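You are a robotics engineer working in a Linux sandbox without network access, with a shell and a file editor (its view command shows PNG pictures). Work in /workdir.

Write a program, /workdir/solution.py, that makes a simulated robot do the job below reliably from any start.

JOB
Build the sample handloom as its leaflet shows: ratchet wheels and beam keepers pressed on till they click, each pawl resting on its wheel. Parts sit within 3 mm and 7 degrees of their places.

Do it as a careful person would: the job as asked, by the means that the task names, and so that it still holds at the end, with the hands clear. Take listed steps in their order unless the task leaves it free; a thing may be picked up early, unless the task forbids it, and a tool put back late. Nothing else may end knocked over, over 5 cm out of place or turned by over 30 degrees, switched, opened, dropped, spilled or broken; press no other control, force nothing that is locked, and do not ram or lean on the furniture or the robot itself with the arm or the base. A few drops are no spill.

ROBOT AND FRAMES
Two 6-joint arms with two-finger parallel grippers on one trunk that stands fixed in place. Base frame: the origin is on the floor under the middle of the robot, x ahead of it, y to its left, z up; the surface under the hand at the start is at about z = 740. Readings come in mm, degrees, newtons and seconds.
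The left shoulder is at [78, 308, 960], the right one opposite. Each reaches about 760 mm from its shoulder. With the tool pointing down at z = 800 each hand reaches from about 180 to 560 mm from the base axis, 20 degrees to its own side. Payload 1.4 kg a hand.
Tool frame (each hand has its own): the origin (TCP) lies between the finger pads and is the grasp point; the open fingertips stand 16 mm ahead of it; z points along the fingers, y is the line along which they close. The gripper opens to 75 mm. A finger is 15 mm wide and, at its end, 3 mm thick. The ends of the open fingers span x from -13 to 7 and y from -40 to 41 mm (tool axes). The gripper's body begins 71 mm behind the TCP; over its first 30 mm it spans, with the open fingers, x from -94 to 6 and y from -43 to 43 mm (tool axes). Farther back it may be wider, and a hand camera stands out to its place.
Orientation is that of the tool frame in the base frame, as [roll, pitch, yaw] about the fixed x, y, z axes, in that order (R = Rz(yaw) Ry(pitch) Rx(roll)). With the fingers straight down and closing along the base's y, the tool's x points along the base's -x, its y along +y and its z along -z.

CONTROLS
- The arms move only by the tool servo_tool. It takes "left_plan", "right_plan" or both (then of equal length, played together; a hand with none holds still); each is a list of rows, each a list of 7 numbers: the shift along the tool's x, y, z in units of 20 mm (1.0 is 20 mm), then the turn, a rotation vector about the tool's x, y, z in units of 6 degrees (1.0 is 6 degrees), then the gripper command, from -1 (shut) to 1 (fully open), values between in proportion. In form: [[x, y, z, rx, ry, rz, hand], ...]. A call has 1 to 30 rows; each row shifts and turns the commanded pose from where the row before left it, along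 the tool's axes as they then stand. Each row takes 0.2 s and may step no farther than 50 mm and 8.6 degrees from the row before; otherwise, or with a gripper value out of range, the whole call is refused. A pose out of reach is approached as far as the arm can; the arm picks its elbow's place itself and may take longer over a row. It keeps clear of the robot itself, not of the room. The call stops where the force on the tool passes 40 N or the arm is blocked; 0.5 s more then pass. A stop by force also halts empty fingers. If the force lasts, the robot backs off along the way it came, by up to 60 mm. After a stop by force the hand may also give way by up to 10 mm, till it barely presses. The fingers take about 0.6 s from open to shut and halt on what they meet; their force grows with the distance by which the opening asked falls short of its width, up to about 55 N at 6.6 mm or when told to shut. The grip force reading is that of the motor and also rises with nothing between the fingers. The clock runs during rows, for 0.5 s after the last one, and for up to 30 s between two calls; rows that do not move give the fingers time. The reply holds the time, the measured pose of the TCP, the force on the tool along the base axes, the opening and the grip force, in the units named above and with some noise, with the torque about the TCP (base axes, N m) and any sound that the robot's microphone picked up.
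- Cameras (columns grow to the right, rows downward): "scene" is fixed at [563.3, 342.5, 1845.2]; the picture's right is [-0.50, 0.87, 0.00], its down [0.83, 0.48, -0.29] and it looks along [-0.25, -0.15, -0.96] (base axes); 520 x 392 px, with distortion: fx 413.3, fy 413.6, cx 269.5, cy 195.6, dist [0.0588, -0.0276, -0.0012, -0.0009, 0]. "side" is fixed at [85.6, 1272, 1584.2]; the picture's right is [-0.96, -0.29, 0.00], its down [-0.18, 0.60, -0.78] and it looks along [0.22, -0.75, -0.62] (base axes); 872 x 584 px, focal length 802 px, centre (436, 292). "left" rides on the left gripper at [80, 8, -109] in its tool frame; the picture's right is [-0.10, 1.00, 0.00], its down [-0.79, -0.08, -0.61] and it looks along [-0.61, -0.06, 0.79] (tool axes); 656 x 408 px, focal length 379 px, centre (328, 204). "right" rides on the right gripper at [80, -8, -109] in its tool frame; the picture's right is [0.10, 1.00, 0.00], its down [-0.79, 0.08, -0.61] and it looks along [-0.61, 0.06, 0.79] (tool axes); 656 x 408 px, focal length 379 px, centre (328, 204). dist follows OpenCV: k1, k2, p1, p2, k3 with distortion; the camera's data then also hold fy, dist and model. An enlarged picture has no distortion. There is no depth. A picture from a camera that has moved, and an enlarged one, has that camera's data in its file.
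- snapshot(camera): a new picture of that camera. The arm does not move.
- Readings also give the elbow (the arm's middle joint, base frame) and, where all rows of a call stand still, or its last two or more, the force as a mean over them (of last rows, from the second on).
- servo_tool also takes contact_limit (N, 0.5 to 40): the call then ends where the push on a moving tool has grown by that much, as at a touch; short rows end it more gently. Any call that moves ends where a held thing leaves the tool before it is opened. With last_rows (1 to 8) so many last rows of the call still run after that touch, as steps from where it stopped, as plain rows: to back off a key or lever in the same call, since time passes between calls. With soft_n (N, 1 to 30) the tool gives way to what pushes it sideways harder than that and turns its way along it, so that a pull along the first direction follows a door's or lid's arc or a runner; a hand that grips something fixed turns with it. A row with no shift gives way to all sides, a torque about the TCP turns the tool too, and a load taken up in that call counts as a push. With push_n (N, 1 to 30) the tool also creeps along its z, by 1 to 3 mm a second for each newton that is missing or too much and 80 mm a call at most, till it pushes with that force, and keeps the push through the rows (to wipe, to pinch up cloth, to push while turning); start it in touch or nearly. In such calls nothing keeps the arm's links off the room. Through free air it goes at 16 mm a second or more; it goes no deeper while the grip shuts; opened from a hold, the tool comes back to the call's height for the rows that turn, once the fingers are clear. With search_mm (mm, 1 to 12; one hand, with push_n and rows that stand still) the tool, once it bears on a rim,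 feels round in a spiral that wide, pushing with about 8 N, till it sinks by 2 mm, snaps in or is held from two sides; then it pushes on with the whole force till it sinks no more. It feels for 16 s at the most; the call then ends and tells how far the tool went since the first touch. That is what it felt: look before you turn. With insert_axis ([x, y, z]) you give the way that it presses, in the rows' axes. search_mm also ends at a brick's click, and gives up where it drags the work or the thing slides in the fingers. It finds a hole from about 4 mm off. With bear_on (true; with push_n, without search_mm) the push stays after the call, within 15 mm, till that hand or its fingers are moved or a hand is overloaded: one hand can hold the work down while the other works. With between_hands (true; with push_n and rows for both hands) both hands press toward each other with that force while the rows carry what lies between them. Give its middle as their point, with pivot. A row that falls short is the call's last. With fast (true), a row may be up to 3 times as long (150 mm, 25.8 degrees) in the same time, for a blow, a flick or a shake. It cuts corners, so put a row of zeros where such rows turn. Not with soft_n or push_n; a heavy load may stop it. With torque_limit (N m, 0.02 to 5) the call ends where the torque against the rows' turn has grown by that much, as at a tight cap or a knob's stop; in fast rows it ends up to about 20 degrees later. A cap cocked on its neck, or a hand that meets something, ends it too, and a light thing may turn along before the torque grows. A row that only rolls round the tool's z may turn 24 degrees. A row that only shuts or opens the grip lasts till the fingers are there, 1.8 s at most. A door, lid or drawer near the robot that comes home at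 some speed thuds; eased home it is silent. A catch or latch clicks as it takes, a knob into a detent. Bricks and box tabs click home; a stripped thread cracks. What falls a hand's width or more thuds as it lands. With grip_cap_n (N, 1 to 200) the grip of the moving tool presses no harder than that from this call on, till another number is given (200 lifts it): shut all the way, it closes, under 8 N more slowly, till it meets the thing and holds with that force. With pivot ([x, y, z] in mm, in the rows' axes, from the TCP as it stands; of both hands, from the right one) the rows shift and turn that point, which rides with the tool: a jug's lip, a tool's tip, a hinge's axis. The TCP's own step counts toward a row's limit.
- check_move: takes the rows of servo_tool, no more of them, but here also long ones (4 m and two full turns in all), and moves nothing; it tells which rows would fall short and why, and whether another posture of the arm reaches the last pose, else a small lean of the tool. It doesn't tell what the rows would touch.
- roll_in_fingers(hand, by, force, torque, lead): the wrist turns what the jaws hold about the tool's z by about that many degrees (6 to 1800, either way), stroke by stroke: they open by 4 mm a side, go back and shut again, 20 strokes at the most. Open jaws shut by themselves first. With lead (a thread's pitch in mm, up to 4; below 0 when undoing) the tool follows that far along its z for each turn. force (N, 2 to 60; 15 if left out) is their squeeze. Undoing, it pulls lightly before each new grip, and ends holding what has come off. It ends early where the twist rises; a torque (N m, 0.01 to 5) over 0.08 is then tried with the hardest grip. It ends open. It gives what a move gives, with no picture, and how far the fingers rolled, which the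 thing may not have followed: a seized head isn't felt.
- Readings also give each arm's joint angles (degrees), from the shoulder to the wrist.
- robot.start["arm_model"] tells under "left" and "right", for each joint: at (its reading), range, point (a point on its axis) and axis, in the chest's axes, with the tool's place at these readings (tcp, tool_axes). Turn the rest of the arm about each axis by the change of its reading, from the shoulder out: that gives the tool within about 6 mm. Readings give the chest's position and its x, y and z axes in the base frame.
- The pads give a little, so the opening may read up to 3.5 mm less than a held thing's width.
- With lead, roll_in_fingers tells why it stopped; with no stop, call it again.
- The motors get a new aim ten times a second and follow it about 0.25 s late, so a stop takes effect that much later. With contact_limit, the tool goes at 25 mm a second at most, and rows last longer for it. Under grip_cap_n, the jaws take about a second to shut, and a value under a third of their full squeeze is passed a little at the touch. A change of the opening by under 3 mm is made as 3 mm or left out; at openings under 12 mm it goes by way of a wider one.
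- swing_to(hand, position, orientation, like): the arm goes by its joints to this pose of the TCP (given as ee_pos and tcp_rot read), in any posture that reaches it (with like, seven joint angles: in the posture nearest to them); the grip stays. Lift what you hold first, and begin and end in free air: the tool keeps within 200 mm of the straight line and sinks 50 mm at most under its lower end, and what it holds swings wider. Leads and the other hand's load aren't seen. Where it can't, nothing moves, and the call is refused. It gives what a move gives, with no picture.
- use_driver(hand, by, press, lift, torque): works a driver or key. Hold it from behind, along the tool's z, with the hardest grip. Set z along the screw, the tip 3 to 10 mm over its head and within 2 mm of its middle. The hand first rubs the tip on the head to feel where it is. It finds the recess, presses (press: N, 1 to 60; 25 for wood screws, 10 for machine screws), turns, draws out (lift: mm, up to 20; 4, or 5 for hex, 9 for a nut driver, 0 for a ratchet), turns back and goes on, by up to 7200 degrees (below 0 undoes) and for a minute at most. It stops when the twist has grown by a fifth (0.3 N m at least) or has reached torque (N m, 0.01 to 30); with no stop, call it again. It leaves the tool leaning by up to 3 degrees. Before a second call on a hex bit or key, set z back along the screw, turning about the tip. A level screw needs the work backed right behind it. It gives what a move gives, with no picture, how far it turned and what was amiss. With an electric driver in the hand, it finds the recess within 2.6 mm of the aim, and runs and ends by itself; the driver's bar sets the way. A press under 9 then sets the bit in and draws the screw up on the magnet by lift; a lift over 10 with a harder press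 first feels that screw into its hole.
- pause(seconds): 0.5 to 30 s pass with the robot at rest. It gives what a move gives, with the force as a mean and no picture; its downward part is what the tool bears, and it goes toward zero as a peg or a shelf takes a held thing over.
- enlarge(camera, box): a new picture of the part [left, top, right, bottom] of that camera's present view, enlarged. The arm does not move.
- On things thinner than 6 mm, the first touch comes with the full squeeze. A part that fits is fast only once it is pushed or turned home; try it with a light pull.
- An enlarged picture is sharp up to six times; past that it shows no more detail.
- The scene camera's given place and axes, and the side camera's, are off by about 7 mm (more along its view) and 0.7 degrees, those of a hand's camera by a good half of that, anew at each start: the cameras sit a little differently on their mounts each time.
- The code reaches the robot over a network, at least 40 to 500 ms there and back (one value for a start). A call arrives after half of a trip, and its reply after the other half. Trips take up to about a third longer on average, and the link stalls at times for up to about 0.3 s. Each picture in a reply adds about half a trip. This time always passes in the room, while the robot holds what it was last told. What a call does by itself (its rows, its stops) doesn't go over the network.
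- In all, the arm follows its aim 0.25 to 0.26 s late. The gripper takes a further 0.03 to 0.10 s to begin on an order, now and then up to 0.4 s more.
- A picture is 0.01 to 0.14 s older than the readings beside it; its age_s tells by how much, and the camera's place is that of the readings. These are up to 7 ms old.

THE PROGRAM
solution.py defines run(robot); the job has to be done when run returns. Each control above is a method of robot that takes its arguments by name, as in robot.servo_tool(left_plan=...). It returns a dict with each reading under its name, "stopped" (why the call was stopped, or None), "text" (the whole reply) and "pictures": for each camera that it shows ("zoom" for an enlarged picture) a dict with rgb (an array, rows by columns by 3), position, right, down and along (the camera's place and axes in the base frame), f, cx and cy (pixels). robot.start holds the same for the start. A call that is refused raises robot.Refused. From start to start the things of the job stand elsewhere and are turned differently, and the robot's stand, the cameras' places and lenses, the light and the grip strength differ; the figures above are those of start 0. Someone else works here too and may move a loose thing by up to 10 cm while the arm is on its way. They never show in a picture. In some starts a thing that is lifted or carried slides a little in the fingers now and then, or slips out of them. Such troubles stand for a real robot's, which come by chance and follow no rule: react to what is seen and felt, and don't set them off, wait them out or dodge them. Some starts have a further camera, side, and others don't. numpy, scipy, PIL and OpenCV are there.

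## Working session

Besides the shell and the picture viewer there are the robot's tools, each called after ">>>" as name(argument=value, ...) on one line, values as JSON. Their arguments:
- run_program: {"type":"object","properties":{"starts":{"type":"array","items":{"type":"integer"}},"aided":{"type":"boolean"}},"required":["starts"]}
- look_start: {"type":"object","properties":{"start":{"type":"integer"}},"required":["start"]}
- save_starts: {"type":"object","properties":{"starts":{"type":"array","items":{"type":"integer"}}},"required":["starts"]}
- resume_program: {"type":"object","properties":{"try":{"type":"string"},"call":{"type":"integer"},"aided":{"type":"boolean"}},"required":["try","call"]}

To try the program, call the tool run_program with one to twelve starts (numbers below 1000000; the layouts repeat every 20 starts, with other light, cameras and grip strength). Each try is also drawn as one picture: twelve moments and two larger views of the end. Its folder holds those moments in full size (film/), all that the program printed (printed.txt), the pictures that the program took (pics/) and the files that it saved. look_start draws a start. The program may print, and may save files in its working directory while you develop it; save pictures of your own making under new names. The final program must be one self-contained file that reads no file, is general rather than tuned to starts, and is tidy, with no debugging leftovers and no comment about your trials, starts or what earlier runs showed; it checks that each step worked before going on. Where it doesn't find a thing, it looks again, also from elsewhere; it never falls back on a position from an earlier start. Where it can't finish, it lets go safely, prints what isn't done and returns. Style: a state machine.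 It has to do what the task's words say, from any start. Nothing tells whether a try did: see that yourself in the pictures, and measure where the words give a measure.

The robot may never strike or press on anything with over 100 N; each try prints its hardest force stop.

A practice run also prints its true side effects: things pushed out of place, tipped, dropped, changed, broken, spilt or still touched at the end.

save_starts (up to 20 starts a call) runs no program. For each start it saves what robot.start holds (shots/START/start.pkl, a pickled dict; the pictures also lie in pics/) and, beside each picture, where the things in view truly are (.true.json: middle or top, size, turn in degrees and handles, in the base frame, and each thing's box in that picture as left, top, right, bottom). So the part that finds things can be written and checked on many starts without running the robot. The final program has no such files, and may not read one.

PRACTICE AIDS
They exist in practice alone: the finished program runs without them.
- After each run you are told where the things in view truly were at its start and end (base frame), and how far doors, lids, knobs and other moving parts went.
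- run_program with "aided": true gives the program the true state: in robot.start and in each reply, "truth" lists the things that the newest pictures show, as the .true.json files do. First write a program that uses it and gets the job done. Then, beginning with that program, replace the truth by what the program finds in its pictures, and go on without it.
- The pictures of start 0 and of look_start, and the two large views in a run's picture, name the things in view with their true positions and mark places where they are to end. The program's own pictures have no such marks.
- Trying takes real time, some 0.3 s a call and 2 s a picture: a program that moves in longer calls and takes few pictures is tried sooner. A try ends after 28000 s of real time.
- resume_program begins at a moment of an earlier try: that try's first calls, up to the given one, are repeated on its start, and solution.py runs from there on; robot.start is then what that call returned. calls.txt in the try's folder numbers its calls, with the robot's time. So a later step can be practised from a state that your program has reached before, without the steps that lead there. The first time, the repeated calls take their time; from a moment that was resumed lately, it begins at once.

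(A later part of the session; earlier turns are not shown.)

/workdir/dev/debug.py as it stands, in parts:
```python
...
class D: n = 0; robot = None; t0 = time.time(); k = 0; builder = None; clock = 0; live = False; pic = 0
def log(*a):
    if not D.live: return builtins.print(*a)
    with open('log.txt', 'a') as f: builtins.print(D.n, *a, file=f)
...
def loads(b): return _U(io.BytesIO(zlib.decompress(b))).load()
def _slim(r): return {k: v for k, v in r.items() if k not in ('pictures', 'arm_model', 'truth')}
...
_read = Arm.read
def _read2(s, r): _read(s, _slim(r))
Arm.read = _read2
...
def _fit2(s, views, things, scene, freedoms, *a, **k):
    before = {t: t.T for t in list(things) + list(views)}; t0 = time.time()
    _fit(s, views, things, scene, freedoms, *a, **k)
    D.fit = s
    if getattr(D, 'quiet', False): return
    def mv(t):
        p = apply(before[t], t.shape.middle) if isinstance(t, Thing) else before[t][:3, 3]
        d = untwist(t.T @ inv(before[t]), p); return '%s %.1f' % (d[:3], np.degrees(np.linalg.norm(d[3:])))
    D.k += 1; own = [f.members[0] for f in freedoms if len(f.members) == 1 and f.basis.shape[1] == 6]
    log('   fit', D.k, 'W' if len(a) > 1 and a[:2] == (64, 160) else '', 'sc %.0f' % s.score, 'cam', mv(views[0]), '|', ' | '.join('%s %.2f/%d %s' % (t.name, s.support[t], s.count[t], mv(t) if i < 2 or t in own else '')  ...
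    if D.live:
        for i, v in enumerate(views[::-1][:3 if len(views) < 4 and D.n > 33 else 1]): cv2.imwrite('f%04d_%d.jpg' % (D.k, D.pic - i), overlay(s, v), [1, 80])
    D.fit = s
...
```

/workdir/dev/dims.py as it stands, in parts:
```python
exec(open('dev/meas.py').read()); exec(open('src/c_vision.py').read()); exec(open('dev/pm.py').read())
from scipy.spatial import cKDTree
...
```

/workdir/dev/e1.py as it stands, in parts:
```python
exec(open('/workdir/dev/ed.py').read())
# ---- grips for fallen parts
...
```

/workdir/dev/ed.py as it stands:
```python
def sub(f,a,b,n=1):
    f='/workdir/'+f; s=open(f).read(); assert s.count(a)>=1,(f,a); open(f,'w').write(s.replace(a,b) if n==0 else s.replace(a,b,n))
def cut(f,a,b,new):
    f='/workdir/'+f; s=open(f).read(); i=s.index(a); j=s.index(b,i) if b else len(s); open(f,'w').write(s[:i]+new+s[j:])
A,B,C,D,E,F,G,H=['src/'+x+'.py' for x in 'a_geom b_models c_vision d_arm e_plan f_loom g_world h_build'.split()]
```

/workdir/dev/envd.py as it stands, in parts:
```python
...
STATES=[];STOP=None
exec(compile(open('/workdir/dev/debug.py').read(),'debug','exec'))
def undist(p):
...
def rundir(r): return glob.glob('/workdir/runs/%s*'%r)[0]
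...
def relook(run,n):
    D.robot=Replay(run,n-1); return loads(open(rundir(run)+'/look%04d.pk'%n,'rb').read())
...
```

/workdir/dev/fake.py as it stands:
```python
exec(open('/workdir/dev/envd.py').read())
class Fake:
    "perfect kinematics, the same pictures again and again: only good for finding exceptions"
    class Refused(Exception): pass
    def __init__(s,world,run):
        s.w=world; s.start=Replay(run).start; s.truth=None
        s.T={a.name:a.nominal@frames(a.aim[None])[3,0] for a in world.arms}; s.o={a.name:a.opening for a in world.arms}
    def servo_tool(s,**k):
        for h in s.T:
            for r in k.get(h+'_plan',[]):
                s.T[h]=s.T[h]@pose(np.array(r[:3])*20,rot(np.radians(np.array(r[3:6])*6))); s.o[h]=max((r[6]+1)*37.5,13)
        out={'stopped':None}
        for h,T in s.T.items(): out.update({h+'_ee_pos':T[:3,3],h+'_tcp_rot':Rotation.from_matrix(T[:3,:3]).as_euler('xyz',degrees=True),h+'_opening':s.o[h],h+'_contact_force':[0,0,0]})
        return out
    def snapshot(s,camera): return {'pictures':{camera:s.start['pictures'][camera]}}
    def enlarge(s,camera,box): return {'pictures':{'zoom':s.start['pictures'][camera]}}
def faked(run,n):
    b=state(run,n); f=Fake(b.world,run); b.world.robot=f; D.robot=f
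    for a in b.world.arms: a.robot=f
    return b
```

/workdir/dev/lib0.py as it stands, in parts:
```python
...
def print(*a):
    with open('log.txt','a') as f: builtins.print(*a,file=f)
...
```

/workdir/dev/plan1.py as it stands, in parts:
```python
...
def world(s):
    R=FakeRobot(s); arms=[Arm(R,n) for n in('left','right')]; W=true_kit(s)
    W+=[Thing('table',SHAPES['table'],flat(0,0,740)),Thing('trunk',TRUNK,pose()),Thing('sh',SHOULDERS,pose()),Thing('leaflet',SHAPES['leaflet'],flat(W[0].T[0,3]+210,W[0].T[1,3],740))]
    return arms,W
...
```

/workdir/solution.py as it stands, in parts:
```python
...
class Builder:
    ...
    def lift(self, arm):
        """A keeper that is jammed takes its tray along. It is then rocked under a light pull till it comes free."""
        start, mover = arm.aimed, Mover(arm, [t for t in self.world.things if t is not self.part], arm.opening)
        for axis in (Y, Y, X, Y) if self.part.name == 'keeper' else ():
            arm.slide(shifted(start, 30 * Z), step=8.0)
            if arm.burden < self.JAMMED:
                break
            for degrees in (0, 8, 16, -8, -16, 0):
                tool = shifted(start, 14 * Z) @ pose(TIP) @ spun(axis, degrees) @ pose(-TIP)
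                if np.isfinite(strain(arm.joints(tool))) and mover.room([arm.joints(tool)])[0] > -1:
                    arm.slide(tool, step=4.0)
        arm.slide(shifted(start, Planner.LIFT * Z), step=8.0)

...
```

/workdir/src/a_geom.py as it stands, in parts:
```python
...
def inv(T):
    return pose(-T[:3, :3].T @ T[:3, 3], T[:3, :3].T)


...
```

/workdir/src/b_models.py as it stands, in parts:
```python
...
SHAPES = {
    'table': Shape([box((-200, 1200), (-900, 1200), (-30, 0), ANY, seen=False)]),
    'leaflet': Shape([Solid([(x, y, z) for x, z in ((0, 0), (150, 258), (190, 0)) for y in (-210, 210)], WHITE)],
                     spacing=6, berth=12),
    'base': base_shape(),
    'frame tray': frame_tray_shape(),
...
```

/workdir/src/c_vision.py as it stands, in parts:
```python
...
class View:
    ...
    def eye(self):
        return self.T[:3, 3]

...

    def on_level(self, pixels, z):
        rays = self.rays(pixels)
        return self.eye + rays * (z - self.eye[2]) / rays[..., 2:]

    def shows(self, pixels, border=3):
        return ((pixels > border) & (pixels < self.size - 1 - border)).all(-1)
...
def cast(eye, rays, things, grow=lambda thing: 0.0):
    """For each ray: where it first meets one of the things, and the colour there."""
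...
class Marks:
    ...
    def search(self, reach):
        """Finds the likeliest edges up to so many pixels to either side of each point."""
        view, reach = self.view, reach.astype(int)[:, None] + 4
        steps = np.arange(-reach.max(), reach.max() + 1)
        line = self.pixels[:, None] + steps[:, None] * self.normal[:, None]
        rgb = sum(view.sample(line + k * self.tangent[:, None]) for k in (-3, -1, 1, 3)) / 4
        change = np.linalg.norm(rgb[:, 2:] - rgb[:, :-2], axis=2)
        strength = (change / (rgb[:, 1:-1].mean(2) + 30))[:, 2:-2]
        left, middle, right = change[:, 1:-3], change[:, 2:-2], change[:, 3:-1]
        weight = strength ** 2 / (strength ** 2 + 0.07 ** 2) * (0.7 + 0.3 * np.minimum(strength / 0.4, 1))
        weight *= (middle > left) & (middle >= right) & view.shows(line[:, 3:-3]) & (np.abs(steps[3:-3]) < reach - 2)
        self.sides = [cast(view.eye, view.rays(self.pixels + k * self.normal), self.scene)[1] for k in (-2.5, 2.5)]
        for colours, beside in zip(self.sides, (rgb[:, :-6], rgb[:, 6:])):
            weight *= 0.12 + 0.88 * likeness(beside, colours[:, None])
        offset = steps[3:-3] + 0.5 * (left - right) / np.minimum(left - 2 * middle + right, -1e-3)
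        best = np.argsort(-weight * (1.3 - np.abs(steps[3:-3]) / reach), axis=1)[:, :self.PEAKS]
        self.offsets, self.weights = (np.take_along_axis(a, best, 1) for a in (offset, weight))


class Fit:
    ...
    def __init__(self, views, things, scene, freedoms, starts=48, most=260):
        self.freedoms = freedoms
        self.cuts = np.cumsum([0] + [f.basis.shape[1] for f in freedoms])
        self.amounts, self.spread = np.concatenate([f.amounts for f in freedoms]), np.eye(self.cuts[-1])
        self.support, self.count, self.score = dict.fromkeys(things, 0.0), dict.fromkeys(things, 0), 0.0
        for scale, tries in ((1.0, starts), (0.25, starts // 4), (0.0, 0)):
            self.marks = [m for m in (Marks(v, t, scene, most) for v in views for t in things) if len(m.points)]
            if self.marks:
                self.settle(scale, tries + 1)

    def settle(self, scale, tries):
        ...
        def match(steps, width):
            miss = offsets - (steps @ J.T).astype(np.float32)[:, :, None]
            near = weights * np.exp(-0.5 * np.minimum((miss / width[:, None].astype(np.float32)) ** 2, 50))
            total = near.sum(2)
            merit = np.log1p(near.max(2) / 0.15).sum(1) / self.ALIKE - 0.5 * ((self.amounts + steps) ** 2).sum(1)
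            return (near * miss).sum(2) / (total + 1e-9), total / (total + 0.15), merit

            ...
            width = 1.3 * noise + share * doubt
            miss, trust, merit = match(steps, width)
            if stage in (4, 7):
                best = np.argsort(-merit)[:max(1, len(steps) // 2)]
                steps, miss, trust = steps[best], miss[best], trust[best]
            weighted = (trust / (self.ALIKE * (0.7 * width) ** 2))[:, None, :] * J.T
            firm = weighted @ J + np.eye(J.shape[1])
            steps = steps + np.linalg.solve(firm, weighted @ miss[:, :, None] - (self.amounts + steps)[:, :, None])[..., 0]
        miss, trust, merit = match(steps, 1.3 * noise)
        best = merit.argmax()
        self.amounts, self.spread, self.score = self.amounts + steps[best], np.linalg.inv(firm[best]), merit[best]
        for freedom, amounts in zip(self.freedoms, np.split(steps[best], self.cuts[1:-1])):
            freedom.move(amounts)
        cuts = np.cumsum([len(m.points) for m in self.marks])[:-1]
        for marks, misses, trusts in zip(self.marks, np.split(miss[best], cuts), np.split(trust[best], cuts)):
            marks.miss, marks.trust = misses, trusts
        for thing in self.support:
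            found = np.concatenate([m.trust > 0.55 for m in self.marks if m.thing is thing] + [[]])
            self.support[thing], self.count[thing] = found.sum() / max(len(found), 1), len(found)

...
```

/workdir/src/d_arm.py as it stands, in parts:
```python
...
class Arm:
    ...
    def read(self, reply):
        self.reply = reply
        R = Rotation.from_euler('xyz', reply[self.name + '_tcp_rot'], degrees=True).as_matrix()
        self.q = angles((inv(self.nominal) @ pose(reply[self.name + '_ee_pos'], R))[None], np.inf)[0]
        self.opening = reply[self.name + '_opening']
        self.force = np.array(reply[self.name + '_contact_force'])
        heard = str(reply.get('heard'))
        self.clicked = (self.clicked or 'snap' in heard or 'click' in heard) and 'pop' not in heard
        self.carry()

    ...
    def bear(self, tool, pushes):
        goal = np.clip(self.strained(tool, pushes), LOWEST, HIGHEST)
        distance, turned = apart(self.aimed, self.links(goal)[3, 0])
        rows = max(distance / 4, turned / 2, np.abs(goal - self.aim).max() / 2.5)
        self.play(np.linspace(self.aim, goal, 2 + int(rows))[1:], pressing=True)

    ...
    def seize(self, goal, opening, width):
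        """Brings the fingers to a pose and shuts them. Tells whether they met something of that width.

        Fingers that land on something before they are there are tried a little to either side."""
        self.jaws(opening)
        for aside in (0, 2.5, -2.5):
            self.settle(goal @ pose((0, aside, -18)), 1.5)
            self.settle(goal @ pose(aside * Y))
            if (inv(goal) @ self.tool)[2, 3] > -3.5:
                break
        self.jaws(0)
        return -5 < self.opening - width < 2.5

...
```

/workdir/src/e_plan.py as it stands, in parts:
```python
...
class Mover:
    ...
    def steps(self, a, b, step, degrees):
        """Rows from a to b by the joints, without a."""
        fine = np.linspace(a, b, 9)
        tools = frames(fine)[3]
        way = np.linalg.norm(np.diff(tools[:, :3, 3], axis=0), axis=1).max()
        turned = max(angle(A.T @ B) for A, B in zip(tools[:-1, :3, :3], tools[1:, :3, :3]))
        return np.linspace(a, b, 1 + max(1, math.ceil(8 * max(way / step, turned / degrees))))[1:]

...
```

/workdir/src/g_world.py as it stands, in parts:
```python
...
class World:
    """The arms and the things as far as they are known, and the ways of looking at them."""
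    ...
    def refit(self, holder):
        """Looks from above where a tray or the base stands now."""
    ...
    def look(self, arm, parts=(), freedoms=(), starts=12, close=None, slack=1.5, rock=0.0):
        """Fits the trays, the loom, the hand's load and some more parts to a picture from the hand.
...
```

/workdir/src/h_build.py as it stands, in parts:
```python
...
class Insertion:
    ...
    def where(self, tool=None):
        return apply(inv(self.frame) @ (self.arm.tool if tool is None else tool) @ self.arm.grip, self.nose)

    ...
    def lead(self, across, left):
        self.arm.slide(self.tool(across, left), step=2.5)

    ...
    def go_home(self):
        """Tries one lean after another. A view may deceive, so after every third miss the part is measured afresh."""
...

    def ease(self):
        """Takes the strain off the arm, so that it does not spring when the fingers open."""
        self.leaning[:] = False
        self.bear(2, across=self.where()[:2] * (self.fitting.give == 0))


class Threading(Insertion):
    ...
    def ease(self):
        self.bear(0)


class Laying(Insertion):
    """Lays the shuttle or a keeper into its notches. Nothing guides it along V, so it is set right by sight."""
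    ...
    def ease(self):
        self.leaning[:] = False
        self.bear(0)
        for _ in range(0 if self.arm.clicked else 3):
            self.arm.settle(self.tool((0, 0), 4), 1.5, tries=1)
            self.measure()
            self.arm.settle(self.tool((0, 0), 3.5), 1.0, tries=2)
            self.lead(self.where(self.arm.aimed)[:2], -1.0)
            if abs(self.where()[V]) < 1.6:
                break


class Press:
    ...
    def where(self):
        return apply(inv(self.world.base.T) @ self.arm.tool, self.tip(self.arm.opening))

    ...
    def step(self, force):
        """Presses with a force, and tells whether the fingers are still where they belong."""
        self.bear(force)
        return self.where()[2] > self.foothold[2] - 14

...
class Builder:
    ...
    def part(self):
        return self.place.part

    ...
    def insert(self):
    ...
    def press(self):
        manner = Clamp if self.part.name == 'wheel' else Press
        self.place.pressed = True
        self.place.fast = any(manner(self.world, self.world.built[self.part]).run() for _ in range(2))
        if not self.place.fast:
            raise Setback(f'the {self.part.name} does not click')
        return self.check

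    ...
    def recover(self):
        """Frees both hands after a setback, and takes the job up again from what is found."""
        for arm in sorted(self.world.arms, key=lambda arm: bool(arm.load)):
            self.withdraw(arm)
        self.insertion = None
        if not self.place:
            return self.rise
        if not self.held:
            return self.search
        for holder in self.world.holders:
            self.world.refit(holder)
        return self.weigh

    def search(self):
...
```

```bash
cd /workdir && for k in shuttle keeper; do echo $k; for d in runs/05[467]_start*; do grep -B1 "== release $k" $d/log.txt | grep -oE 'at \[[^]]*\]' | tr -d '[]' | awk '{printf "%s/%s ", $3, $4}'; done; echo; done; cat > dev/t.py <<'E'
exec(open('/workdir/dev/envd.py').read())
import collections
S=collections.defaultdict(list)
for d in sorted(glob.glob('/workdir/runs/05[467]_start*')):
    run=os.path.basename(d); L=[l.split() for l in open(d+'/log.txt') if ' == ' in l]
    for a,b_ in zip(L,L[1:]):
        if a[2]=='grasp' and b_[2]=='weigh':
            D.robot=None
            try: b=loads(open(d+'/state%04d_weigh.pk'%int(b_[0]),'rb').read())[0]
            except Exception as e: continue
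            h=b.holding; S[(b.part.name,h.width)].append((round(h.arm.width-h.width,1),run[2:3]+run[9:],int(b_[0])))
for k,v in sorted(S.items()):
    v.sort(); print(k,len(v),'med',v[len(v)//2][0],v[:3],v[-2:])
E
python3 dev/t.py
```

```text
shuttle
1.5/2.7 0.1/1.3 0.6/1.7 1.4/2.1 1.2/1.7 0.7/1.5 0.5/0.9 0.4/1.2 0.4/1.2 0.1/1.5 0.4/0.9 0.3/2. -0.6/2.4 -0./2.3 1.3/2.7 0.2/2.1 -0.2/1.8 0.6/1.9 0./1.6 0.5/0.3 1.3/1. 1./0.7 1.3/0.9 1.3/1. -0.2/1.3 0.3/1.1 0.4/1.2 0.9/1.4 -0.3/1.1 -1.1/1.3 -0.6/2.5 1.7/7. 0.4/1. 
keeper
0.1/1. 1.4/2.2 0.5/1.4 0.2/1.8 -0.2/1. 0.4/1.4 0.2/1.6 -0.6/1.8 0.4/1.7 -0.1/1.5 0.6/1.7 0.6/1.5 0.5/1.2 1./1.3 0.2/1.5 0.3/1.1 0.8/3.7 0.3/1.1 1.2/1.8 0.7/1.3 0.8/3. 0.7/2.2 0.8/1.6 1.5/0.9 -0./1.3 -0.3/2.6 -0.1/1.4 0.2/1.2 0.1/1.9 -0.7/1.2 -0.6/2.1 -0.4/1.2 -0.1/1.7 0.5/1. -0.1/1.3 0.2/1.4 0.9/2.1 0.5/1.3 0.1/0.7 0.6/2.9 0.4/2.4 -1./2. -0.2/2.2 -1.1/1.3 0.2/1.4 0.7/4.9 -0.3/1.7 0.3/1. 0.9/1.4 -0./2.2 -0.1/3.2 0.1/1.2 0.1/2.5 0.4/1.4 1./2.5 0.9/1.4 0.4/2.5 0.2/0.7 0.2/1.7 1./1.6 0.7/2.3 0.6/1.4 0.4/0.3 0.9/2.2 -0.1/2.2 -0./1. 0.5/0.9 1.1/1.2 -0.4/1.4 0.8/1.6 -1.1/0.9 0.5/1.4 0.8/5.2 1.2/3.2 -0.2/1.2 0.2/1.3 -0.4/1. -1.4/3.3 0.1/1.7 1.5/1.5 0.2/1.4 1.2/1.1 0.2/1.7 0.1/1.2 1.3/1.8 0.7/2. 0.7/3.2 -0./1. -0.4/1.3 0./1.8 1.1/1.5 0.4/2.2 1.1/2.8 1.1/1.1 0.2/1.9 0.7/1.3 0.2/2.7 0.9/1.6 -0.6/1.1 0.5/2. 0.1/4.8 0.5/0.6 0.6/1.6 0./1. 0.1/1.9 0.8/1.4 0.3/1.4 1./1.1 0.1/2.3 0.1/0.5 0.7/1.2 0.1/1.9 1.2/6.2 -0.2/2. 0.1/1.6 0.3/1.4 0.4/1.4 -0.7/1.2 -1.1/2.2 -0.4/5.7 -0.5/1.3 -5.7/9.8 -0.1/4.7 -0.2/1.1 -0.6/2.2 -0.4/1.1 -0.9/1.3 0.9/1.2 0.6/0.9 0.4/1.8 -0.3/1.3 
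('cloth beam', np.int64(34)) 38 med -1.3 [(np.float64(-1.5), '4140', 494), (np.float64(-1.5), '4145', 544), (np.float64(-1.5), '6171', 654)] [(np.float64(-1.1), '7198', 542), (np.float64(-1.0), '6178', 510)]
('heddle', np.int64(10)) 32 med -0.8 [(np.float64(-0.9), '6173', 1321), (np.float64(-0.9), '6174', 1525), (np.float64(-0.9), '6179', 1557)] [(np.float64(-0.6), '7190', 1323), (np.float64(-0.6), '7195', 1640)]
('keeper', np.int64(12)) 6 med -1.3 [(np.float64(-1.5), '6169', 1031), (np.float64(-1.4), '6174', 1076), (np.float64(-1.3), '4154', 990)] [(np.float64(-1.2), '7187', 878), (np.float64(-1.2), '7196', 1053)]
('keeper', np.int64(15)) 153 med -1.1 [(np.float64(-3.9), '7198', 1255), (np.float64(-1.4), '4146', 1081), (np.float64(-1.4), '4146', 1233)] [(np.float64(-0.9), '6179', 908), (np.float64(-0.9), '7195', 1099)]
('keeper', np.int64(29)) 16 med -1.2 [(np.float64(-1.4), '6171', 1336), (np.float64(-1.3), '7186', 999), (np.float64(-1.3), '7192', 814)] [(np.float64(-0.9), '498', 850), (np.float64(-0.9), '6163', 1130)]
('keeper', np.int64(30)) 24 med -1.1 [(np.float64(-1.3), '4148', 928), (np.float64(-1.3), '6171', 1177), (np.float64(-1.3), '7182', 925)] [(np.float64(-1.0), '6179', 1005), (np.float64(-1.0), '7182', 1098)]
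('pawl', np.int64(10)) 66 med -1.2 [(np.float64(-1.4), '4146', 1323), (np.float64(-1.4), '4159', 1306), (np.float64(-1.4), '4159', 1491)] [(np.float64(-1.0), '7190', 1269), (np.float64(-1.0), '7196', 1282)]
('pawl', np.int64(18)) 64 med -1.2 [(np.float64(-1.4), '4146', 1309), (np.float64(-1.4), '4146', 1377), (np.float64(-1.4), '4147', 1259)] [(np.float64(-1.2), '7198', 1844), (np.float64(-1.2), '7198', 1909)]
('pinned side', np.float64(12.0)) 35 med -0.2 [(np.float64(-0.3), '6169', 156), (np.float64(-0.3), '7186', 111), (np.float64(-0.3), '7188', 121)] [(np.float64(0.0), '7181', 111), (np.float64(0.1), '6163', 157)]
('pinned side', np.float64(30.8)) 1 med -0.1 [(np.float64(-0.1), '4156', 149)] [(np.float64(-0.1), '4156', 149)]
('plain side', np.float64(12.0)) 35 med -0.2 [(np.float64(-0.3), '6169', 56), (np.float64(-0.3), '7186', 52), (np.float64(-0.3), '7188', 56)] [(np.float64(0.0), '7181', 52), (np.float64(0.1), '6163', 56)]
('plain side', np.float64(53.4)) 1 med -0.1 [(np.float64(-0.1), '4156', 77)] [(np.float64(-0.1), '4156', 77)]
('post', np.int64(24)) 88 med -0.7 [(np.float64(-1.0), '6160', 273), (np.float64(-1.0), '6163', 239), (np.float64(-1.0), '6168', 217)] [(np.float64(-0.5), '7195', 278), (np.float64(-0.5), '7195', 367)]
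('rail', np.int64(10)) 70 med -0.5 [(np.float64(-0.6), '4143', 323), (np.float64(-0.6), '4143', 386), (np.float64(-0.6), '4152', 336)] [(np.float64(-0.3), '6178', 378), (np.float64(-0.3), '6178', 434)]
('shuttle', np.int64(27)) 38 med -0.8 [(np.float64(-1.1), '4159', 1707), (np.float64(-1.1), '6179', 1626), (np.float64(-1.0), '4145', 1470)] [(np.float64(-0.6), '7199', 1538), (np.float64(-0.6), '7199', 1758)]
('warp beam', np.int64(40)) 40 med -1.4 [(np.float64(-1.5), '4140', 542), (np.float64(-1.5), '4147', 520), (np.float64(-1.5), '6171', 713)] [(np.float64(-1.1), '7198', 607), (np.float64(-0.8), '6178', 591)]
('wheel', np.int64(14)) 70 med -0.7 [(np.float64(-1.0), '4152', 574), (np.float64(-0.9), '4143', 602), (np.float64(-0.9), '6179', 569)] [(np.float64(-0.3), '4147', 588), (np.float64(-0.3), '7198', 680)]
('wheel', np.int64(44)) 73 med -1.4 [(np.float64(-2.4), '498', 617), (np.float64(-2.3), '7198', 664), (np.float64(-2.2), '6178', 646)] [(np.float64(-1.2), '7181', 779), (np.float64(-1.2), '7199', 576)]
```

```bash
cd /workdir && cat dev/mv.py; R=057 python3 dev/mv.py 3 520 198:1246 198:1256 198:1266 198:1459 198:1470 198:1480
```

```text
# mv.py COLS WIDTH start:glob ... (files of the last run given in env R) -> v/a.png
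import sys,glob,cv2,numpy as np,os
R=os.environ.get('R'); cols,w=int(sys.argv[1]),int(sys.argv[2]); ims=[]
for a in sys.argv[3:]:
    s,g=a.split(':'); g='f*_%s.jpg'%g if g.isdigit() else 'z_id%04d.jpg'%int(g[1:]) if g[0]=='i' else g
    f=sorted(glob.glob('/workdir/runs/%s_start%s/%s'%(R,s,g)))[-1]; im=cv2.imread(f)
    if im.shape[1]==656: im=im[::-1,::-1]
    im=cv2.resize(im,(w,w*im.shape[0]//im.shape[1]),interpolation=cv2.INTER_AREA); cv2.putText(im,a,(3,16),0,.6,(0,255,255),2); ims.append(im)
H=max(i.shape[0] for i in ims); ims=[np.pad(i,((0,H-i.shape[0]),(0,0),(0,0))) for i in ims]
while len(ims)%cols: ims.append(np.zeros_like(ims[0]))
cv2.imwrite('/workdir/v/a.png',np.vstack([np.hstack(ims[i:i+cols]) for i in range(0,len(ims),cols)]))
```

View /workdir/v/a.png

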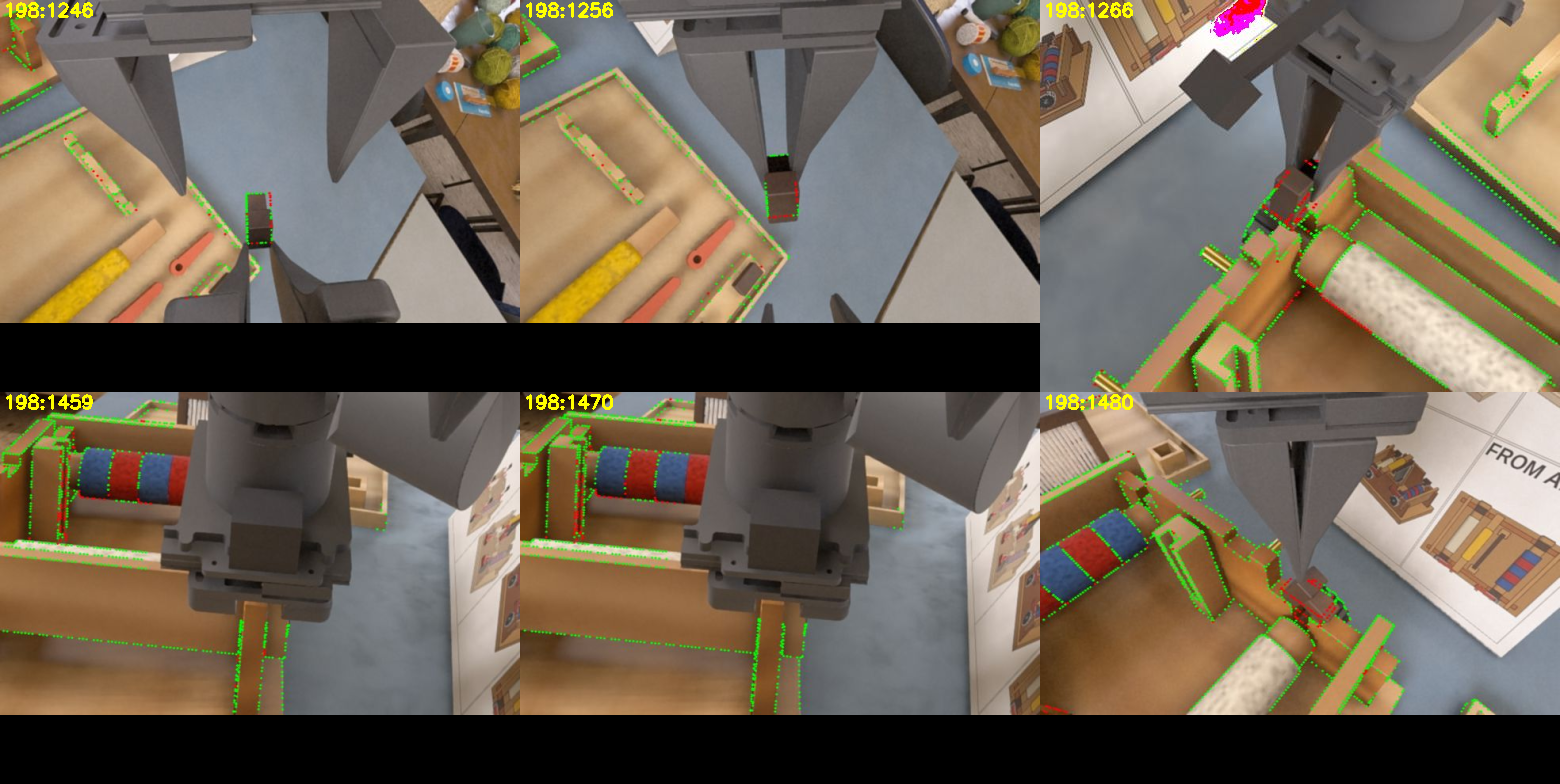

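```bash
cd /workdir && grep -HE 'SETBACK' runs/05[0-7]_start*/log.txt | grep -vE 'keeper is not where it was' | sed -E 's/runs.//; s/.log.txt//; s/ +/ /g' | cut -c1-110 | head -70; echo; echo 'first tip z of keeper presses / clicked'; for d in runs/05[467]_start*; do awk '/== /{k=($3=="press" && $4=="keeper")} k&&/ C3 tip/{ if(!f){ s=$0; sub(/.*tip \[/,"",s); sub(/\].*/,"",s); n=split(s,a," "); z=a[3]; f=1 } } k&&/ C[0-9]+ tip/{c=$NF} /== /&&f&&!k{ printf "%s%s\n", z, (c=="True"?"":" NO"); f=0 }' $d/log.txt; done | sort -n | tr '\n' ' '; echo; grep -hA1 '== weigh keeper' runs/05[467]_start*/log.txt | grep -oE '\| keeper [0-9.]+/[0-9]+' | awk '{print $3}' | sort -n | head -14 | tr '\n' ' '; grep -A1 -E '^(1240|1255) == weigh' runs/057_start198/log.txt | cut -c1-120
```

```text
050_start4:732 SETBACK the left arm was stopped: stopped in row 14 (left hand): the held thing left the tool; 
050_start60:1599 SETBACK the shuttle is not where it was
050_start60:1616 SETBACK there is no way to bring the shuttle to its place
050_start69:1418 SETBACK the shuttle is not where it was
050_start72:969 SETBACK the keeper does not go in
050_start72:1149 SETBACK the keeper does not go in
050_start72:1288 SETBACK the keeper does not go in
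050_start73:1362 SETBACK the shuttle is not where it was
050_start74:147 SETBACK the pinned side is not where it was
050_start74:1433 SETBACK the pawl is not in the fingers as it was
050_start77:1413 SETBACK the cloth beam does not go in
050_start77:2343 SETBACK the cloth beam does not go in
050_start77:2364 SETBACK the left arm was stopped: stopped in row 1 (left hand): the force on the tool passed 
050_start78:538 SETBACK the wheel is not where it was
051_start72:1232 SETBACK the fingers missed the keeper
051_start78:120 SETBACK the left arm was stopped: stopped in row 23 (left hand): the held thing left the tool;
051_start78:1120 SETBACK the left arm was stopped: stopped in row 6 (left hand): the held thing left the tool;
051_start78:1304 SETBACK the pawl is not where it was
051_start78:1332 SETBACK the fingers missed the pawl
051_start78:1368 SETBACK the fingers missed the pawl
051_start78:1405 SETBACK the fingers missed the pawl
051_start78:1656 SETBACK the left arm was stopped: stopped in row 6 (left hand): the held thing left the tool;
051_start78:1686 SETBACK the left arm was stopped: stopped in row 8 (left hand): the held thing left the tool;
051_start86:1152 SETBACK the right arm was stopped: stopped in row 6 (right hand): the held thing left the too
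051_start87:246 SETBACK the left arm was stopped: stopped in row 6 (left hand): the held thing left the tool; 
051_start87:316 SETBACK there is no way to bring the post to its place
051_start87:352 SETBACK there is no way to bring the post to its place
051_start87:385 SETBACK there is no way to bring the post to its place
051_start87:419 SETBACK there is no way to bring the post to its place
051_start89:908 SETBACK the fingers missed the keeper
051_start95:1168 SETBACK the fingers missed the pawl
051_start96:1319 SETBACK the right arm was stopped: stopped in row 6 (right hand): the held thing left the too
051_start96:1351 SETBACK the fingers missed the keeper
051_start98:1217 SETBACK the pawl is not where it was
051_start98:1249 SETBACK there is no way to bring the pawl to its place
051_start98:1328 SETBACK the pawl is not where it was
051_start98:1478 SETBACK there is no way to bring the pawl to its place
051_start99:1154 SETBACK the fingers missed the keeper
052_start100:47 SETBACK INJECTED plain side [436.6 180.6 782.2] up [-0. -0. 1.]
052_start100:49 SETBACK injected
052_start100:71 SETBACK the plain side is not in the fingers as it was
052_start100:72 SETBACK the right arm was stopped: stopped in row 1 (left hand): the held thing left the tool;
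052_start100:93 SETBACK there is no way to bring the plain side to its place
052_start100:109 SETBACK there is no way to bring the plain side to its place
052_start100:125 SETBACK there is no way to bring the plain side to its place
052_start101:512 SETBACK INJECTED cloth beam [361. -63.9 811.3] up [-0. 0. 1.]
052_start101:514 SETBACK injected
052_start101:591 SETBACK INJECTED warp beam [ 364.7 -125.9 804.6] up [-0. 0. 1.]
052_start101:593 SETBACK injected
052_start101:1413 SETBACK INJECTED heddle [427.2 224.6 886.2] up [-0. -0. 1.]
052_start101:1415 SETBACK injected
052_start102:44 SETBACK INJECTED plain side [435.1 562.8 781.7] up [-0. -0. 1.]
052_start102:46 SETBACK injected
052_start102:726 SETBACK INJECTED wheel [ 459.4 -135.5 886.8] up [0.5 0.3 0.8]
052_start102:728 SETBACK injected
052_start102:1052 SETBACK INJECTED keeper [ 596.8 -279.4 807.1] up [-0. -0. 1.]
052_start102:1054 SETBACK injected
052_start102:1417 SETBACK INJECTED heddle [470.5 381.9 809.3] up [-0. -0. 1.]
052_start102:1419 SETBACK injected
052_start102:1516 SETBACK INJECTED shuttle [ 470.9 -232.8 792.4] up [-0. -0. 1.]
052_start102:1518 SETBACK injected
052_start103:356 SETBACK INJECTED rail [320. 618. 786.5] up [-0. -0. 1.]
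052_start103:358 SETBACK injected
052_start103:469 SETBACK INJECTED rail [319.4 577.8 884.8] up [-0. -0. 1.]
052_start103:471 SETBACK injected
052_start103:491 SETBACK there is no way to bring the rail to its place
052_start103:507 SETBACK there is no way to bring the rail to its place
052_start103:523 SETBACK there is no way to bring the rail to its place
052_start103:539 SETBACK there is no way to bring the rail to its place
052_start103:571 SETBACK there is no way to bring the rail to its place

first tip z of keeper presses / clicked
-2.2 -1.4 -1.4 -1.3 -1.3 -1.3 -1.2 -1.2 -1.2 -1.2 -1.1 -1.1 -1. -1. -1. -1. -0.9 -0.9 -0.9 -0.9 -0.9 -0.9 -0.8 -0.8 -0.8 -0.8 -0.8 -0.7 -0.7 -0.7 -0.7 -0.7 -0.7 -0.7 -0.7 -0.6 -0.6 -0.6 -0.6 -0.6 -0.6 -0.6 -0.6 -0.6 -0.6 -0.6 -0.5 -0.5 -0.5 -0.5 -0.5 -0.5 -0.5 -0.5 -0.5 -0.4 -0.4 -0.4 -0.4 -0.4 -0.4 -0.4 -0.4 -0.4 -0.4 -0.3 -0.3 -0.3 -0.3 -0.3 -0.3 -0.3 -0.3 -0.3 -0.3 -0.3 -0.3 -0.3 -0.2 -0.2 -0.2 -0.2 -0.2 -0.2 -0.2 -0.2 -0.2 -0.2 -0.2 -0.2 -0.2 -0.1 -0.1 -0.1 -0.1 -0.1 -0.1 -0.1 -0.1 -0. -0. 0. 0. 0.1 0.1 0.1 0.1 0.1 0.1 0.1 0.2 0.2 0.2 0.2 0.2 0.3 0.3 0.3 0.3 0.3 0.3 0.3 0.3 0.4 0.5 0.5 0.6 0.7 3.8 NO 3.9 NO 15. NO 
0.00/0 0.00/0 0.00/0 0.62/39 0.67/45 0.77/31 0.80/60 0.81/69 0.83/81 0.85/48 0.86/115 0.86/14 0.86/28 0.87/103 1240 == weigh keeper clock 1803 real 1521
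1241    fit 164  sc 293 cam [-1.4  2.9 -0.6] 0.3 | frame tray 0.96/82 [-0.3 -0.5  0. ] 0.1 | base 0.90/29 [-0.8  0.6  0.
--
1255 == weigh keeper clock 1827 real 1538
1256    fit 167  sc 84 cam [ 0.1  0.2 -0.3] 0.1 | fittings tray 0.96/160 [-0.3  0.3  0. ] 0.1 | base 1.00/47 [0.1 0.2 0.
```

```bash
cd /workdir && cp -r src src_057 && cat > /tmp/e.py <<'E'
exec(open('/workdir/dev/ed.py').read())
sub('/workdir/src/d_arm.py',"return -5 < self.opening - width < 2.5","return -3.5 < self.opening - width < 2.5")
sub(H,"return self.where()[2] > self.foothold[2] - 14","return -14 < self.where()[2] - self.foothold[2] < 9")
sub(H,"""    def ease(self):
        self.leaning[:] = False
        self.bear(0)
        for _ in range(0 if""",'''    def ease(self):
        """Lifts the part a little to set it right. If it then comes down on the rim, it is led in anew."""
        self.leaning[:] = False
        self.bear(0)
        for _ in range(0 if''')
sub(H,"""            self.lead(self.where(self.arm.aimed)[:2], -1.0)
""","""            self.lead(self.where(self.arm.aimed)[:2], -1.0)
            if self.where()[2] > self.fitting.entry - 5 and self.go_home():
                self.bear(0)
""")
sub(H,'''        """Frees both hands after a setback, and takes the job up again from what is found."""''',
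'''        """Frees both hands after a setback, and takes the job up again from what is found.

        A small part that keeps giving trouble may have turned in the fingers unseen, so it is put back."""''')
sub(H,"""            self.world.refit(holder)
        return self.weigh
""","""            self.world.refit(holder)
        return self.put_back if self.setbacks > 2 and self.part.shape.reach < 30 else self.weigh
""")
E
python3 /tmp/e.py && cat > dev/t.py <<'E'
exec(open('/workdir/dev/fake.py').read())
import collections
D.quiet=True
def log(*a): pass
print({k:round(s.reach) for k,s in SHAPES.items() if s.reach<80})
class FF:
    count=collections.defaultdict(int); support=collections.defaultdict(lambda:1)
    def share(s,t): return 1
    def shares(s,*a): return {}
    def hides(s,t): return False
World.look=lambda s,*a,**k: FF(); World.refit=lambda s,h:None
def go(run,n,name):
    b=ld(run,n,name); f=Fake(b.world,run); b.world.robot=f; D.robot=f
    for a in b.world.arms: a.robot=f
    return b
b=go('057_start198',1232,'recover'); print('setbacks',b.setbacks); s=b.recover()
for _ in range(2): print(s.__name__, [(l.arm.name,l.ending,l.end[:3,3]) for l in b.legs]); s=s()
print(s.__name__,b.setbacks)
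b=go('057_start199',1543,'insert'); I=b.insertion; w=I.where; n=[0]
def att(s): n[0]+=1; return True
Laying.attempt=att
I.where=lambda t=None: w(t)+(0,0,8*(n[0]<2))
print(b.insert().__name__,n)
b=go('057_start198',1476,'press')
try: b.press()
except Setback as e: print(e)
E
python3 dev/t.py; python3 dev/mk.py final out=/tmp/final.py && python3 - <<'E'
import ast,re,collections
s=open('/tmp/final.py').read(); t=ast.parse(s)
words=collections.Counter(re.findall(r'\w+',re.sub(r'""".*?"""','',s,flags=re.S)))
names=set()
for n in ast.walk(t):
    if isinstance(n,(ast.FunctionDef,ast.ClassDef)): names.add(n.name)
    elif isinstance(n,ast.Name) and isinstance(n.ctx,ast.Store): names.add(n.id)
    elif isinstance(n,ast.Attribute) and isinstance(n.ctx,ast.Store): names.add(n.attr)
    elif isinstance(n,ast.alias): names.add(n.asname or n.name)
print('once:',[n for n in names if words[n]<2])
loads={n.attr for n in ast.walk(t) if isinstance(n,ast.Attribute) and isinstance(n.ctx,ast.Load)}
print('attrs never read:',{n.attr for n in ast.walk(t) if isinstance(n,ast.Attribute) and isinstance(n.ctx,ast.Store)}-loads)
for f in ast.walk(t):
    if isinstance(f,ast.FunctionDef):
        st={n.id for n in ast.walk(f) if isinstance(n,ast.Name) and isinstance(n.ctx,ast.Store)}|{a.arg for a in f.args.args}
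        ld={n.id for n in ast.walk(f) if isinstance(n,ast.Name) and isinstance(n.ctx,ast.Load)}
        u=st-ld-{'_','self'}
        if u: print(f.name,u)
print('longest',max(map(len,s.split('\n'))), re.findall(r'open\(|pickle|truth|trial|start \d|print\(.*',s))
E
```

```text
('cloth beam', np.int64(34)) 38 med -1.3 [(np.float64(-1.5), '4140', 494), (np.float64(-1.5), '4145', 544), (np.float64(-1.5), '6171', 654)] [(np.float64(-1.1), '7198', 542), (np.float64(-1.0), '6178', 510)]
('heddle', np.int64(10)) 32 med -0.8 [(np.float64(-0.9), '6173', 1321), (np.float64(-0.9), '6174', 1525), (np.float64(-0.9), '6179', 1557)] [(np.float64(-0.6), '7190', 1323), (np.float64(-0.6), '7195', 1640)]
('keeper', np.int64(12)) 6 med -1.3 [(np.float64(-1.5), '6169', 1031), (np.float64(-1.4), '6174', 1076), (np.float64(-1.3), '4154', 990)] [(np.float64(-1.2), '7187', 878), (np.float64(-1.2), '7196', 1053)]
('keeper', np.int64(15)) 153 med -1.1 [(np.float64(-3.9), '7198', 1255), (np.float64(-1.4), '4146', 1081), (np.float64(-1.4), '4146', 1233)] [(np.float64(-0.9), '6179', 908), (np.float64(-0.9), '7195', 1099)]
('keeper', np.int64(29)) 16 med -1.2 [(np.float64(-1.4), '6171', 1336), (np.float64(-1.3), '7186', 999), (np.float64(-1.3), '7192', 814)] [(np.float64(-0.9), '498', 850), (np.float64(-0.9), '6163', 1130)]
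('keeper', np.int64(30)) 24 med -1.1 [(np.float64(-1.3), '4148', 928), (np.float64(-1.3), '6171', 1177), (np.float64(-1.3), '7182', 925)] [(np.float64(-1.0), '6179', 1005), (np.float64(-1.0), '7182', 1098)]
('pawl', np.int64(10)) 66 med -1.2 [(np.float64(-1.4), '4146', 1323), (np.float64(-1.4), '4159', 1306), (np.float64(-1.4), '4159', 1491)] [(np.float64(-1.0), '7190', 1269), (np.float64(-1.0), '7196', 1282)]
('pawl', np.int64(18)) 64 med -1.2 [(np.float64(-1.4), '4146', 1309), (np.float64(-1.4), '4146', 1377), (np.float64(-1.4), '4147', 1259)] [(np.float64(-1.2), '7198', 1844), (np.float64(-1.2), '7198', 1909)]
('pinned side', np.float64(12.0)) 35 med -0.2 [(np.float64(-0.3), '6169', 156), (np.float64(-0.3), '7186', 111), (np.float64(-0.3), '7188', 121)] [(np.float64(0.0), '7181', 111), (np.float64(0.1), '6163', 157)]
('pinned side', np.float64(30.8)) 1 med -0.1 [(np.float64(-0.1), '4156', 149)] [(np.float64(-0.1), '4156', 149)]
('plain side', np.float64(12.0)) 35 med -0.2 [(np.float64(-0.3), '6169', 56), (np.float64(-0.3), '7186', 52), (np.float64(-0.3), '7188', 56)] [(np.float64(0.0), '7181', 52), (np.float64(0.1), '6163', 56)]
('plain side', np.float64(53.4)) 1 med -0.1 [(np.float64(-0.1), '4156', 77)] [(np.float64(-0.1), '4156', 77)]
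('post', np.int64(24)) 88 med -0.7 [(np.float64(-1.0), '6160', 273), (np.float64(-1.0), '6163', 239), (np.float64(-1.0), '6168', 217)] [(np.float64(-0.5), '7195', 278), (np.float64(-0.5), '7195', 367)]
('rail', np.int64(10)) 70 med -0.5 [(np.float64(-0.6), '4143', 323), (np.float64(-0.6), '4143', 386), (np.float64(-0.6), '4152', 336)] [(np.float64(-0.3), '6178', 378), (np.float64(-0.3), '6178', 434)]
('shuttle', np.int64(27)) 38 med -0.8 [(np.float64(-1.1), '4159', 1707), (np.float64(-1.1), '6179', 1626), (np.float64(-1.0), '4145', 1470)] [(np.float64(-0.6), '7199', 1538), (np.float64(-0.6), '7199', 1758)]
('warp beam', np.int64(40)) 40 med -1.4 [(np.float64(-1.5), '4140', 542), (np.float64(-1.5), '4147', 520), (np.float64(-1.5), '6171', 713)] [(np.float64(-1.1), '7198', 607), (np.float64(-0.8), '6178', 591)]
('wheel', np.int64(14)) 70 med -0.7 [(np.float64(-1.0), '4152', 574), (np.float64(-0.9), '4143', 602), (np.float64(-0.9), '6179', 569)] [(np.float64(-0.3), '4147', 588), (np.float64(-0.3), '7198', 680)]
('wheel', np.int64(44)) 73 med -1.4 [(np.float64(-2.4), '498', 617), (np.float64(-2.3), '7198', 664), (np.float64(-2.2), '6178', 646)] [(np.float64(-1.2), '7181', 779), (np.float64(-1.2), '7199', 576)]
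2786 lines
once: ['on_level']
attrs never read: {'score', 'miss', 'weights', 'force'}
tip {'opening'}
longest 140 ["print(f'Setback: {setback}.')", "print('Not done: ' + ', '.join(undone) + '.' if undone else 'The loom is built.')"]Traceback (most recent call last):
  File "/tmp/e.py", line 2, in <module>
    sub('/workdir/src/d_arm.py',"return -5 < self.opening - width < 2.5","return -3.5 < self.opening - width < 2.5")
    ~~~^^^^^^^^^^^^^^^^^^^^^^^^^^^^^^^^^^^^^^^^^^^^^^^^^^^^^^^^^^^^^^^^^^^^^^^^^^^^^^^^^^^^^^^^^^^^^^^^^^^^^^^^^^^^^
  File "<string>", line 2, in sub
FileNotFoundError: [Errno 2] No such file or directory: '/workdir//workdir/src/d_arm.py'
```

```bash
cd /workdir && cat dev/ed.py && sed -i "s#'/workdir/src/d_arm.py'#'src/d_arm.py'#" /tmp/e.py && cat >> /tmp/e.py <<'E'
V_='src/c_vision.py'
sub(V_,"""    def on_level(self, pixels, z):
        rays = self.rays(pixels)
        return self.eye + rays * (z - self.eye[2]) / rays[..., 2:]

""","")
sub(V_,"self.support, self.count, self.score = dict.fromkeys(things, 0.0), dict.fromkeys(things, 0), 0.0","self.support, self.count = dict.fromkeys(things, 0.0), dict.fromkeys(things, 0)")
sub(V_,"        miss, trust, merit = match(steps, 1.3 * noise)\n","        _, trust, merit = match(steps, 1.3 * noise)\n")
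sub(V_,"self.amounts, self.spread, self.score = self.amounts + steps[best], np.linalg.inv(firm[best]), merit[best]","self.amounts, self.spread = self.amounts + steps[best], np.linalg.inv(firm[best])")
sub(V_,"""        for marks, misses, trusts in zip(self.marks, np.split(miss[best], cuts), np.split(trust[best], cuts)):
            marks.miss, marks.trust = misses, trusts
""","""        for marks, trusts in zip(self.marks, np.split(trust[best], cuts)):
            marks.trust = trusts
""")
sub(V_,"""        self.sides = [cast(""","""        sides = [cast(""")
sub(V_,"zip(self.sides, (rgb","zip(sides, (rgb")
sub('src/d_arm.py',"        self.force = np.array(reply[self.name + '_contact_force'])\n","")
sub('dev/debug.py',"'sc %.0f' % s.score, ","")
sub('dev/debug.py',"def _read2(s, r): _read(s, _slim(r))","def _read2(s, r): s.force = np.array(r[s.name + '_contact_force']); _read(s, _slim(r))")
E
python3 /tmp/e.py && diff -r src_057 src | grep -c '^[<>]'; cat > dev/t.py <<'E'
exec(open('/workdir/dev/fake.py').read())
import collections
D.quiet=True
def log(*a): pass
w,a,k=relook('057_start199',1545 if os.path.exists(rundir('057_start199')+'/look1545.pk') else int(sorted(glob.glob(rundir('057_start199')+'/look15*.pk'))[3][-7:-3]))
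fit=w.look(*a,**k); print('real fit',{t.name:round(float(v),2) for t,v in fit.support.items() if fit.count[t]>150})
print({k:round(s.reach) for k,s in SHAPES.items() if s.reach<80})
class FF:
    count=collections.defaultdict(int); support=collections.defaultdict(lambda:1)
    def share(s,t): return 1
    def shares(s,*a): return {}
    def hides(s,t): return False
World.look=lambda s,*a,**k: FF(); World.refit=lambda s,h:None
def go(run,n,name):
    b=ld(run,n,name); f=Fake(b.world,run); b.world.robot=f; D.robot=f
    for a in b.world.arms: a.robot=f
    return b
b=go('057_start198',1232,'recover'); print('setbacks',b.setbacks); s=b.recover()
for _ in range(2): print(s.__name__, [(l.arm.name,l.ending,l.end[:3,3]) for l in b.legs]); s=s()
print(s.__name__,b.setbacks)
b=go('057_start199',1543,'insert'); I=b.insertion; w=I.where; n=[0]
def att(s): n[0]+=1; return True
Laying.attempt=att
I.where=lambda t=None: w(t)+(0,0,8*(n[0]<2))
print(b.insert().__name__,n)
b=go('057_start198',1476,'press')
try: b.press()
except Setback as e: print(e)
E
python3 dev/t.py
```

```text
def sub(f,a,b,n=1):
    f='/workdir/'+f; s=open(f).read(); assert s.count(a)>=1,(f,a); open(f,'w').write(s.replace(a,b) if n==0 else s.replace(a,b,n))
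def cut(f,a,b,new):
    f='/workdir/'+f; s=open(f).read(); i=s.index(a); j=s.index(b,i) if b else len(s); open(f,'w').write(s[:i]+new+s[j:])
A,B,C,D,E,F,G,H=['src/'+x+'.py' for x in 'a_geom b_models c_vision d_arm e_plan f_loom g_world h_build'.split()]
32
real fit {'frame tray': 0.88, 'plain side': 0.89, 'pinned side': 0.91, 'rail': 0.89, 'warp beam': 0.8, 'keeper': 0.92, 'heddle': 0.85, 'shuttle': 0.91}
{'post': 57, 'heddle': 76, 'wheel': 31, 'pawl': 33, 'keeper': 22}
setbacks 3
put_back [('right', 'place', array([426.4, 239.4, 828. ]))]
put_down [('right', 'put back', array([360.1,  47.5, 758.5]))]
search 4
release [2]
the keeper does not click
```

```bash
cd /workdir && cat > /tmp/e.py <<'E'
exec(open('/workdir/dev/ed.py').read())
sub(H,"self.part.shape.reach < 30","self.part.name == 'keeper'")
sub(H,"A small part that keeps giving trouble","A keeper that gives trouble again and again")
E
python3 /tmp/e.py && python3 dev/mk.py final && cp solution.py final_a.py && grep -cE 'DEV ONLY|pickle|open\(' solution.py; cd /tmp && python3 -c "
import importlib.util as u; s=u.spec_from_file_location('s','/workdir/solution.py'); m=u.module_from_spec(s); s.loader.exec_module(m); print(m.run)"; ls /workdir/runs | grep -E 'start2[0-9][0-9]$'
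```

```text
2786 lines
0
<function run at 0x7fdfe8fc56c0>
```

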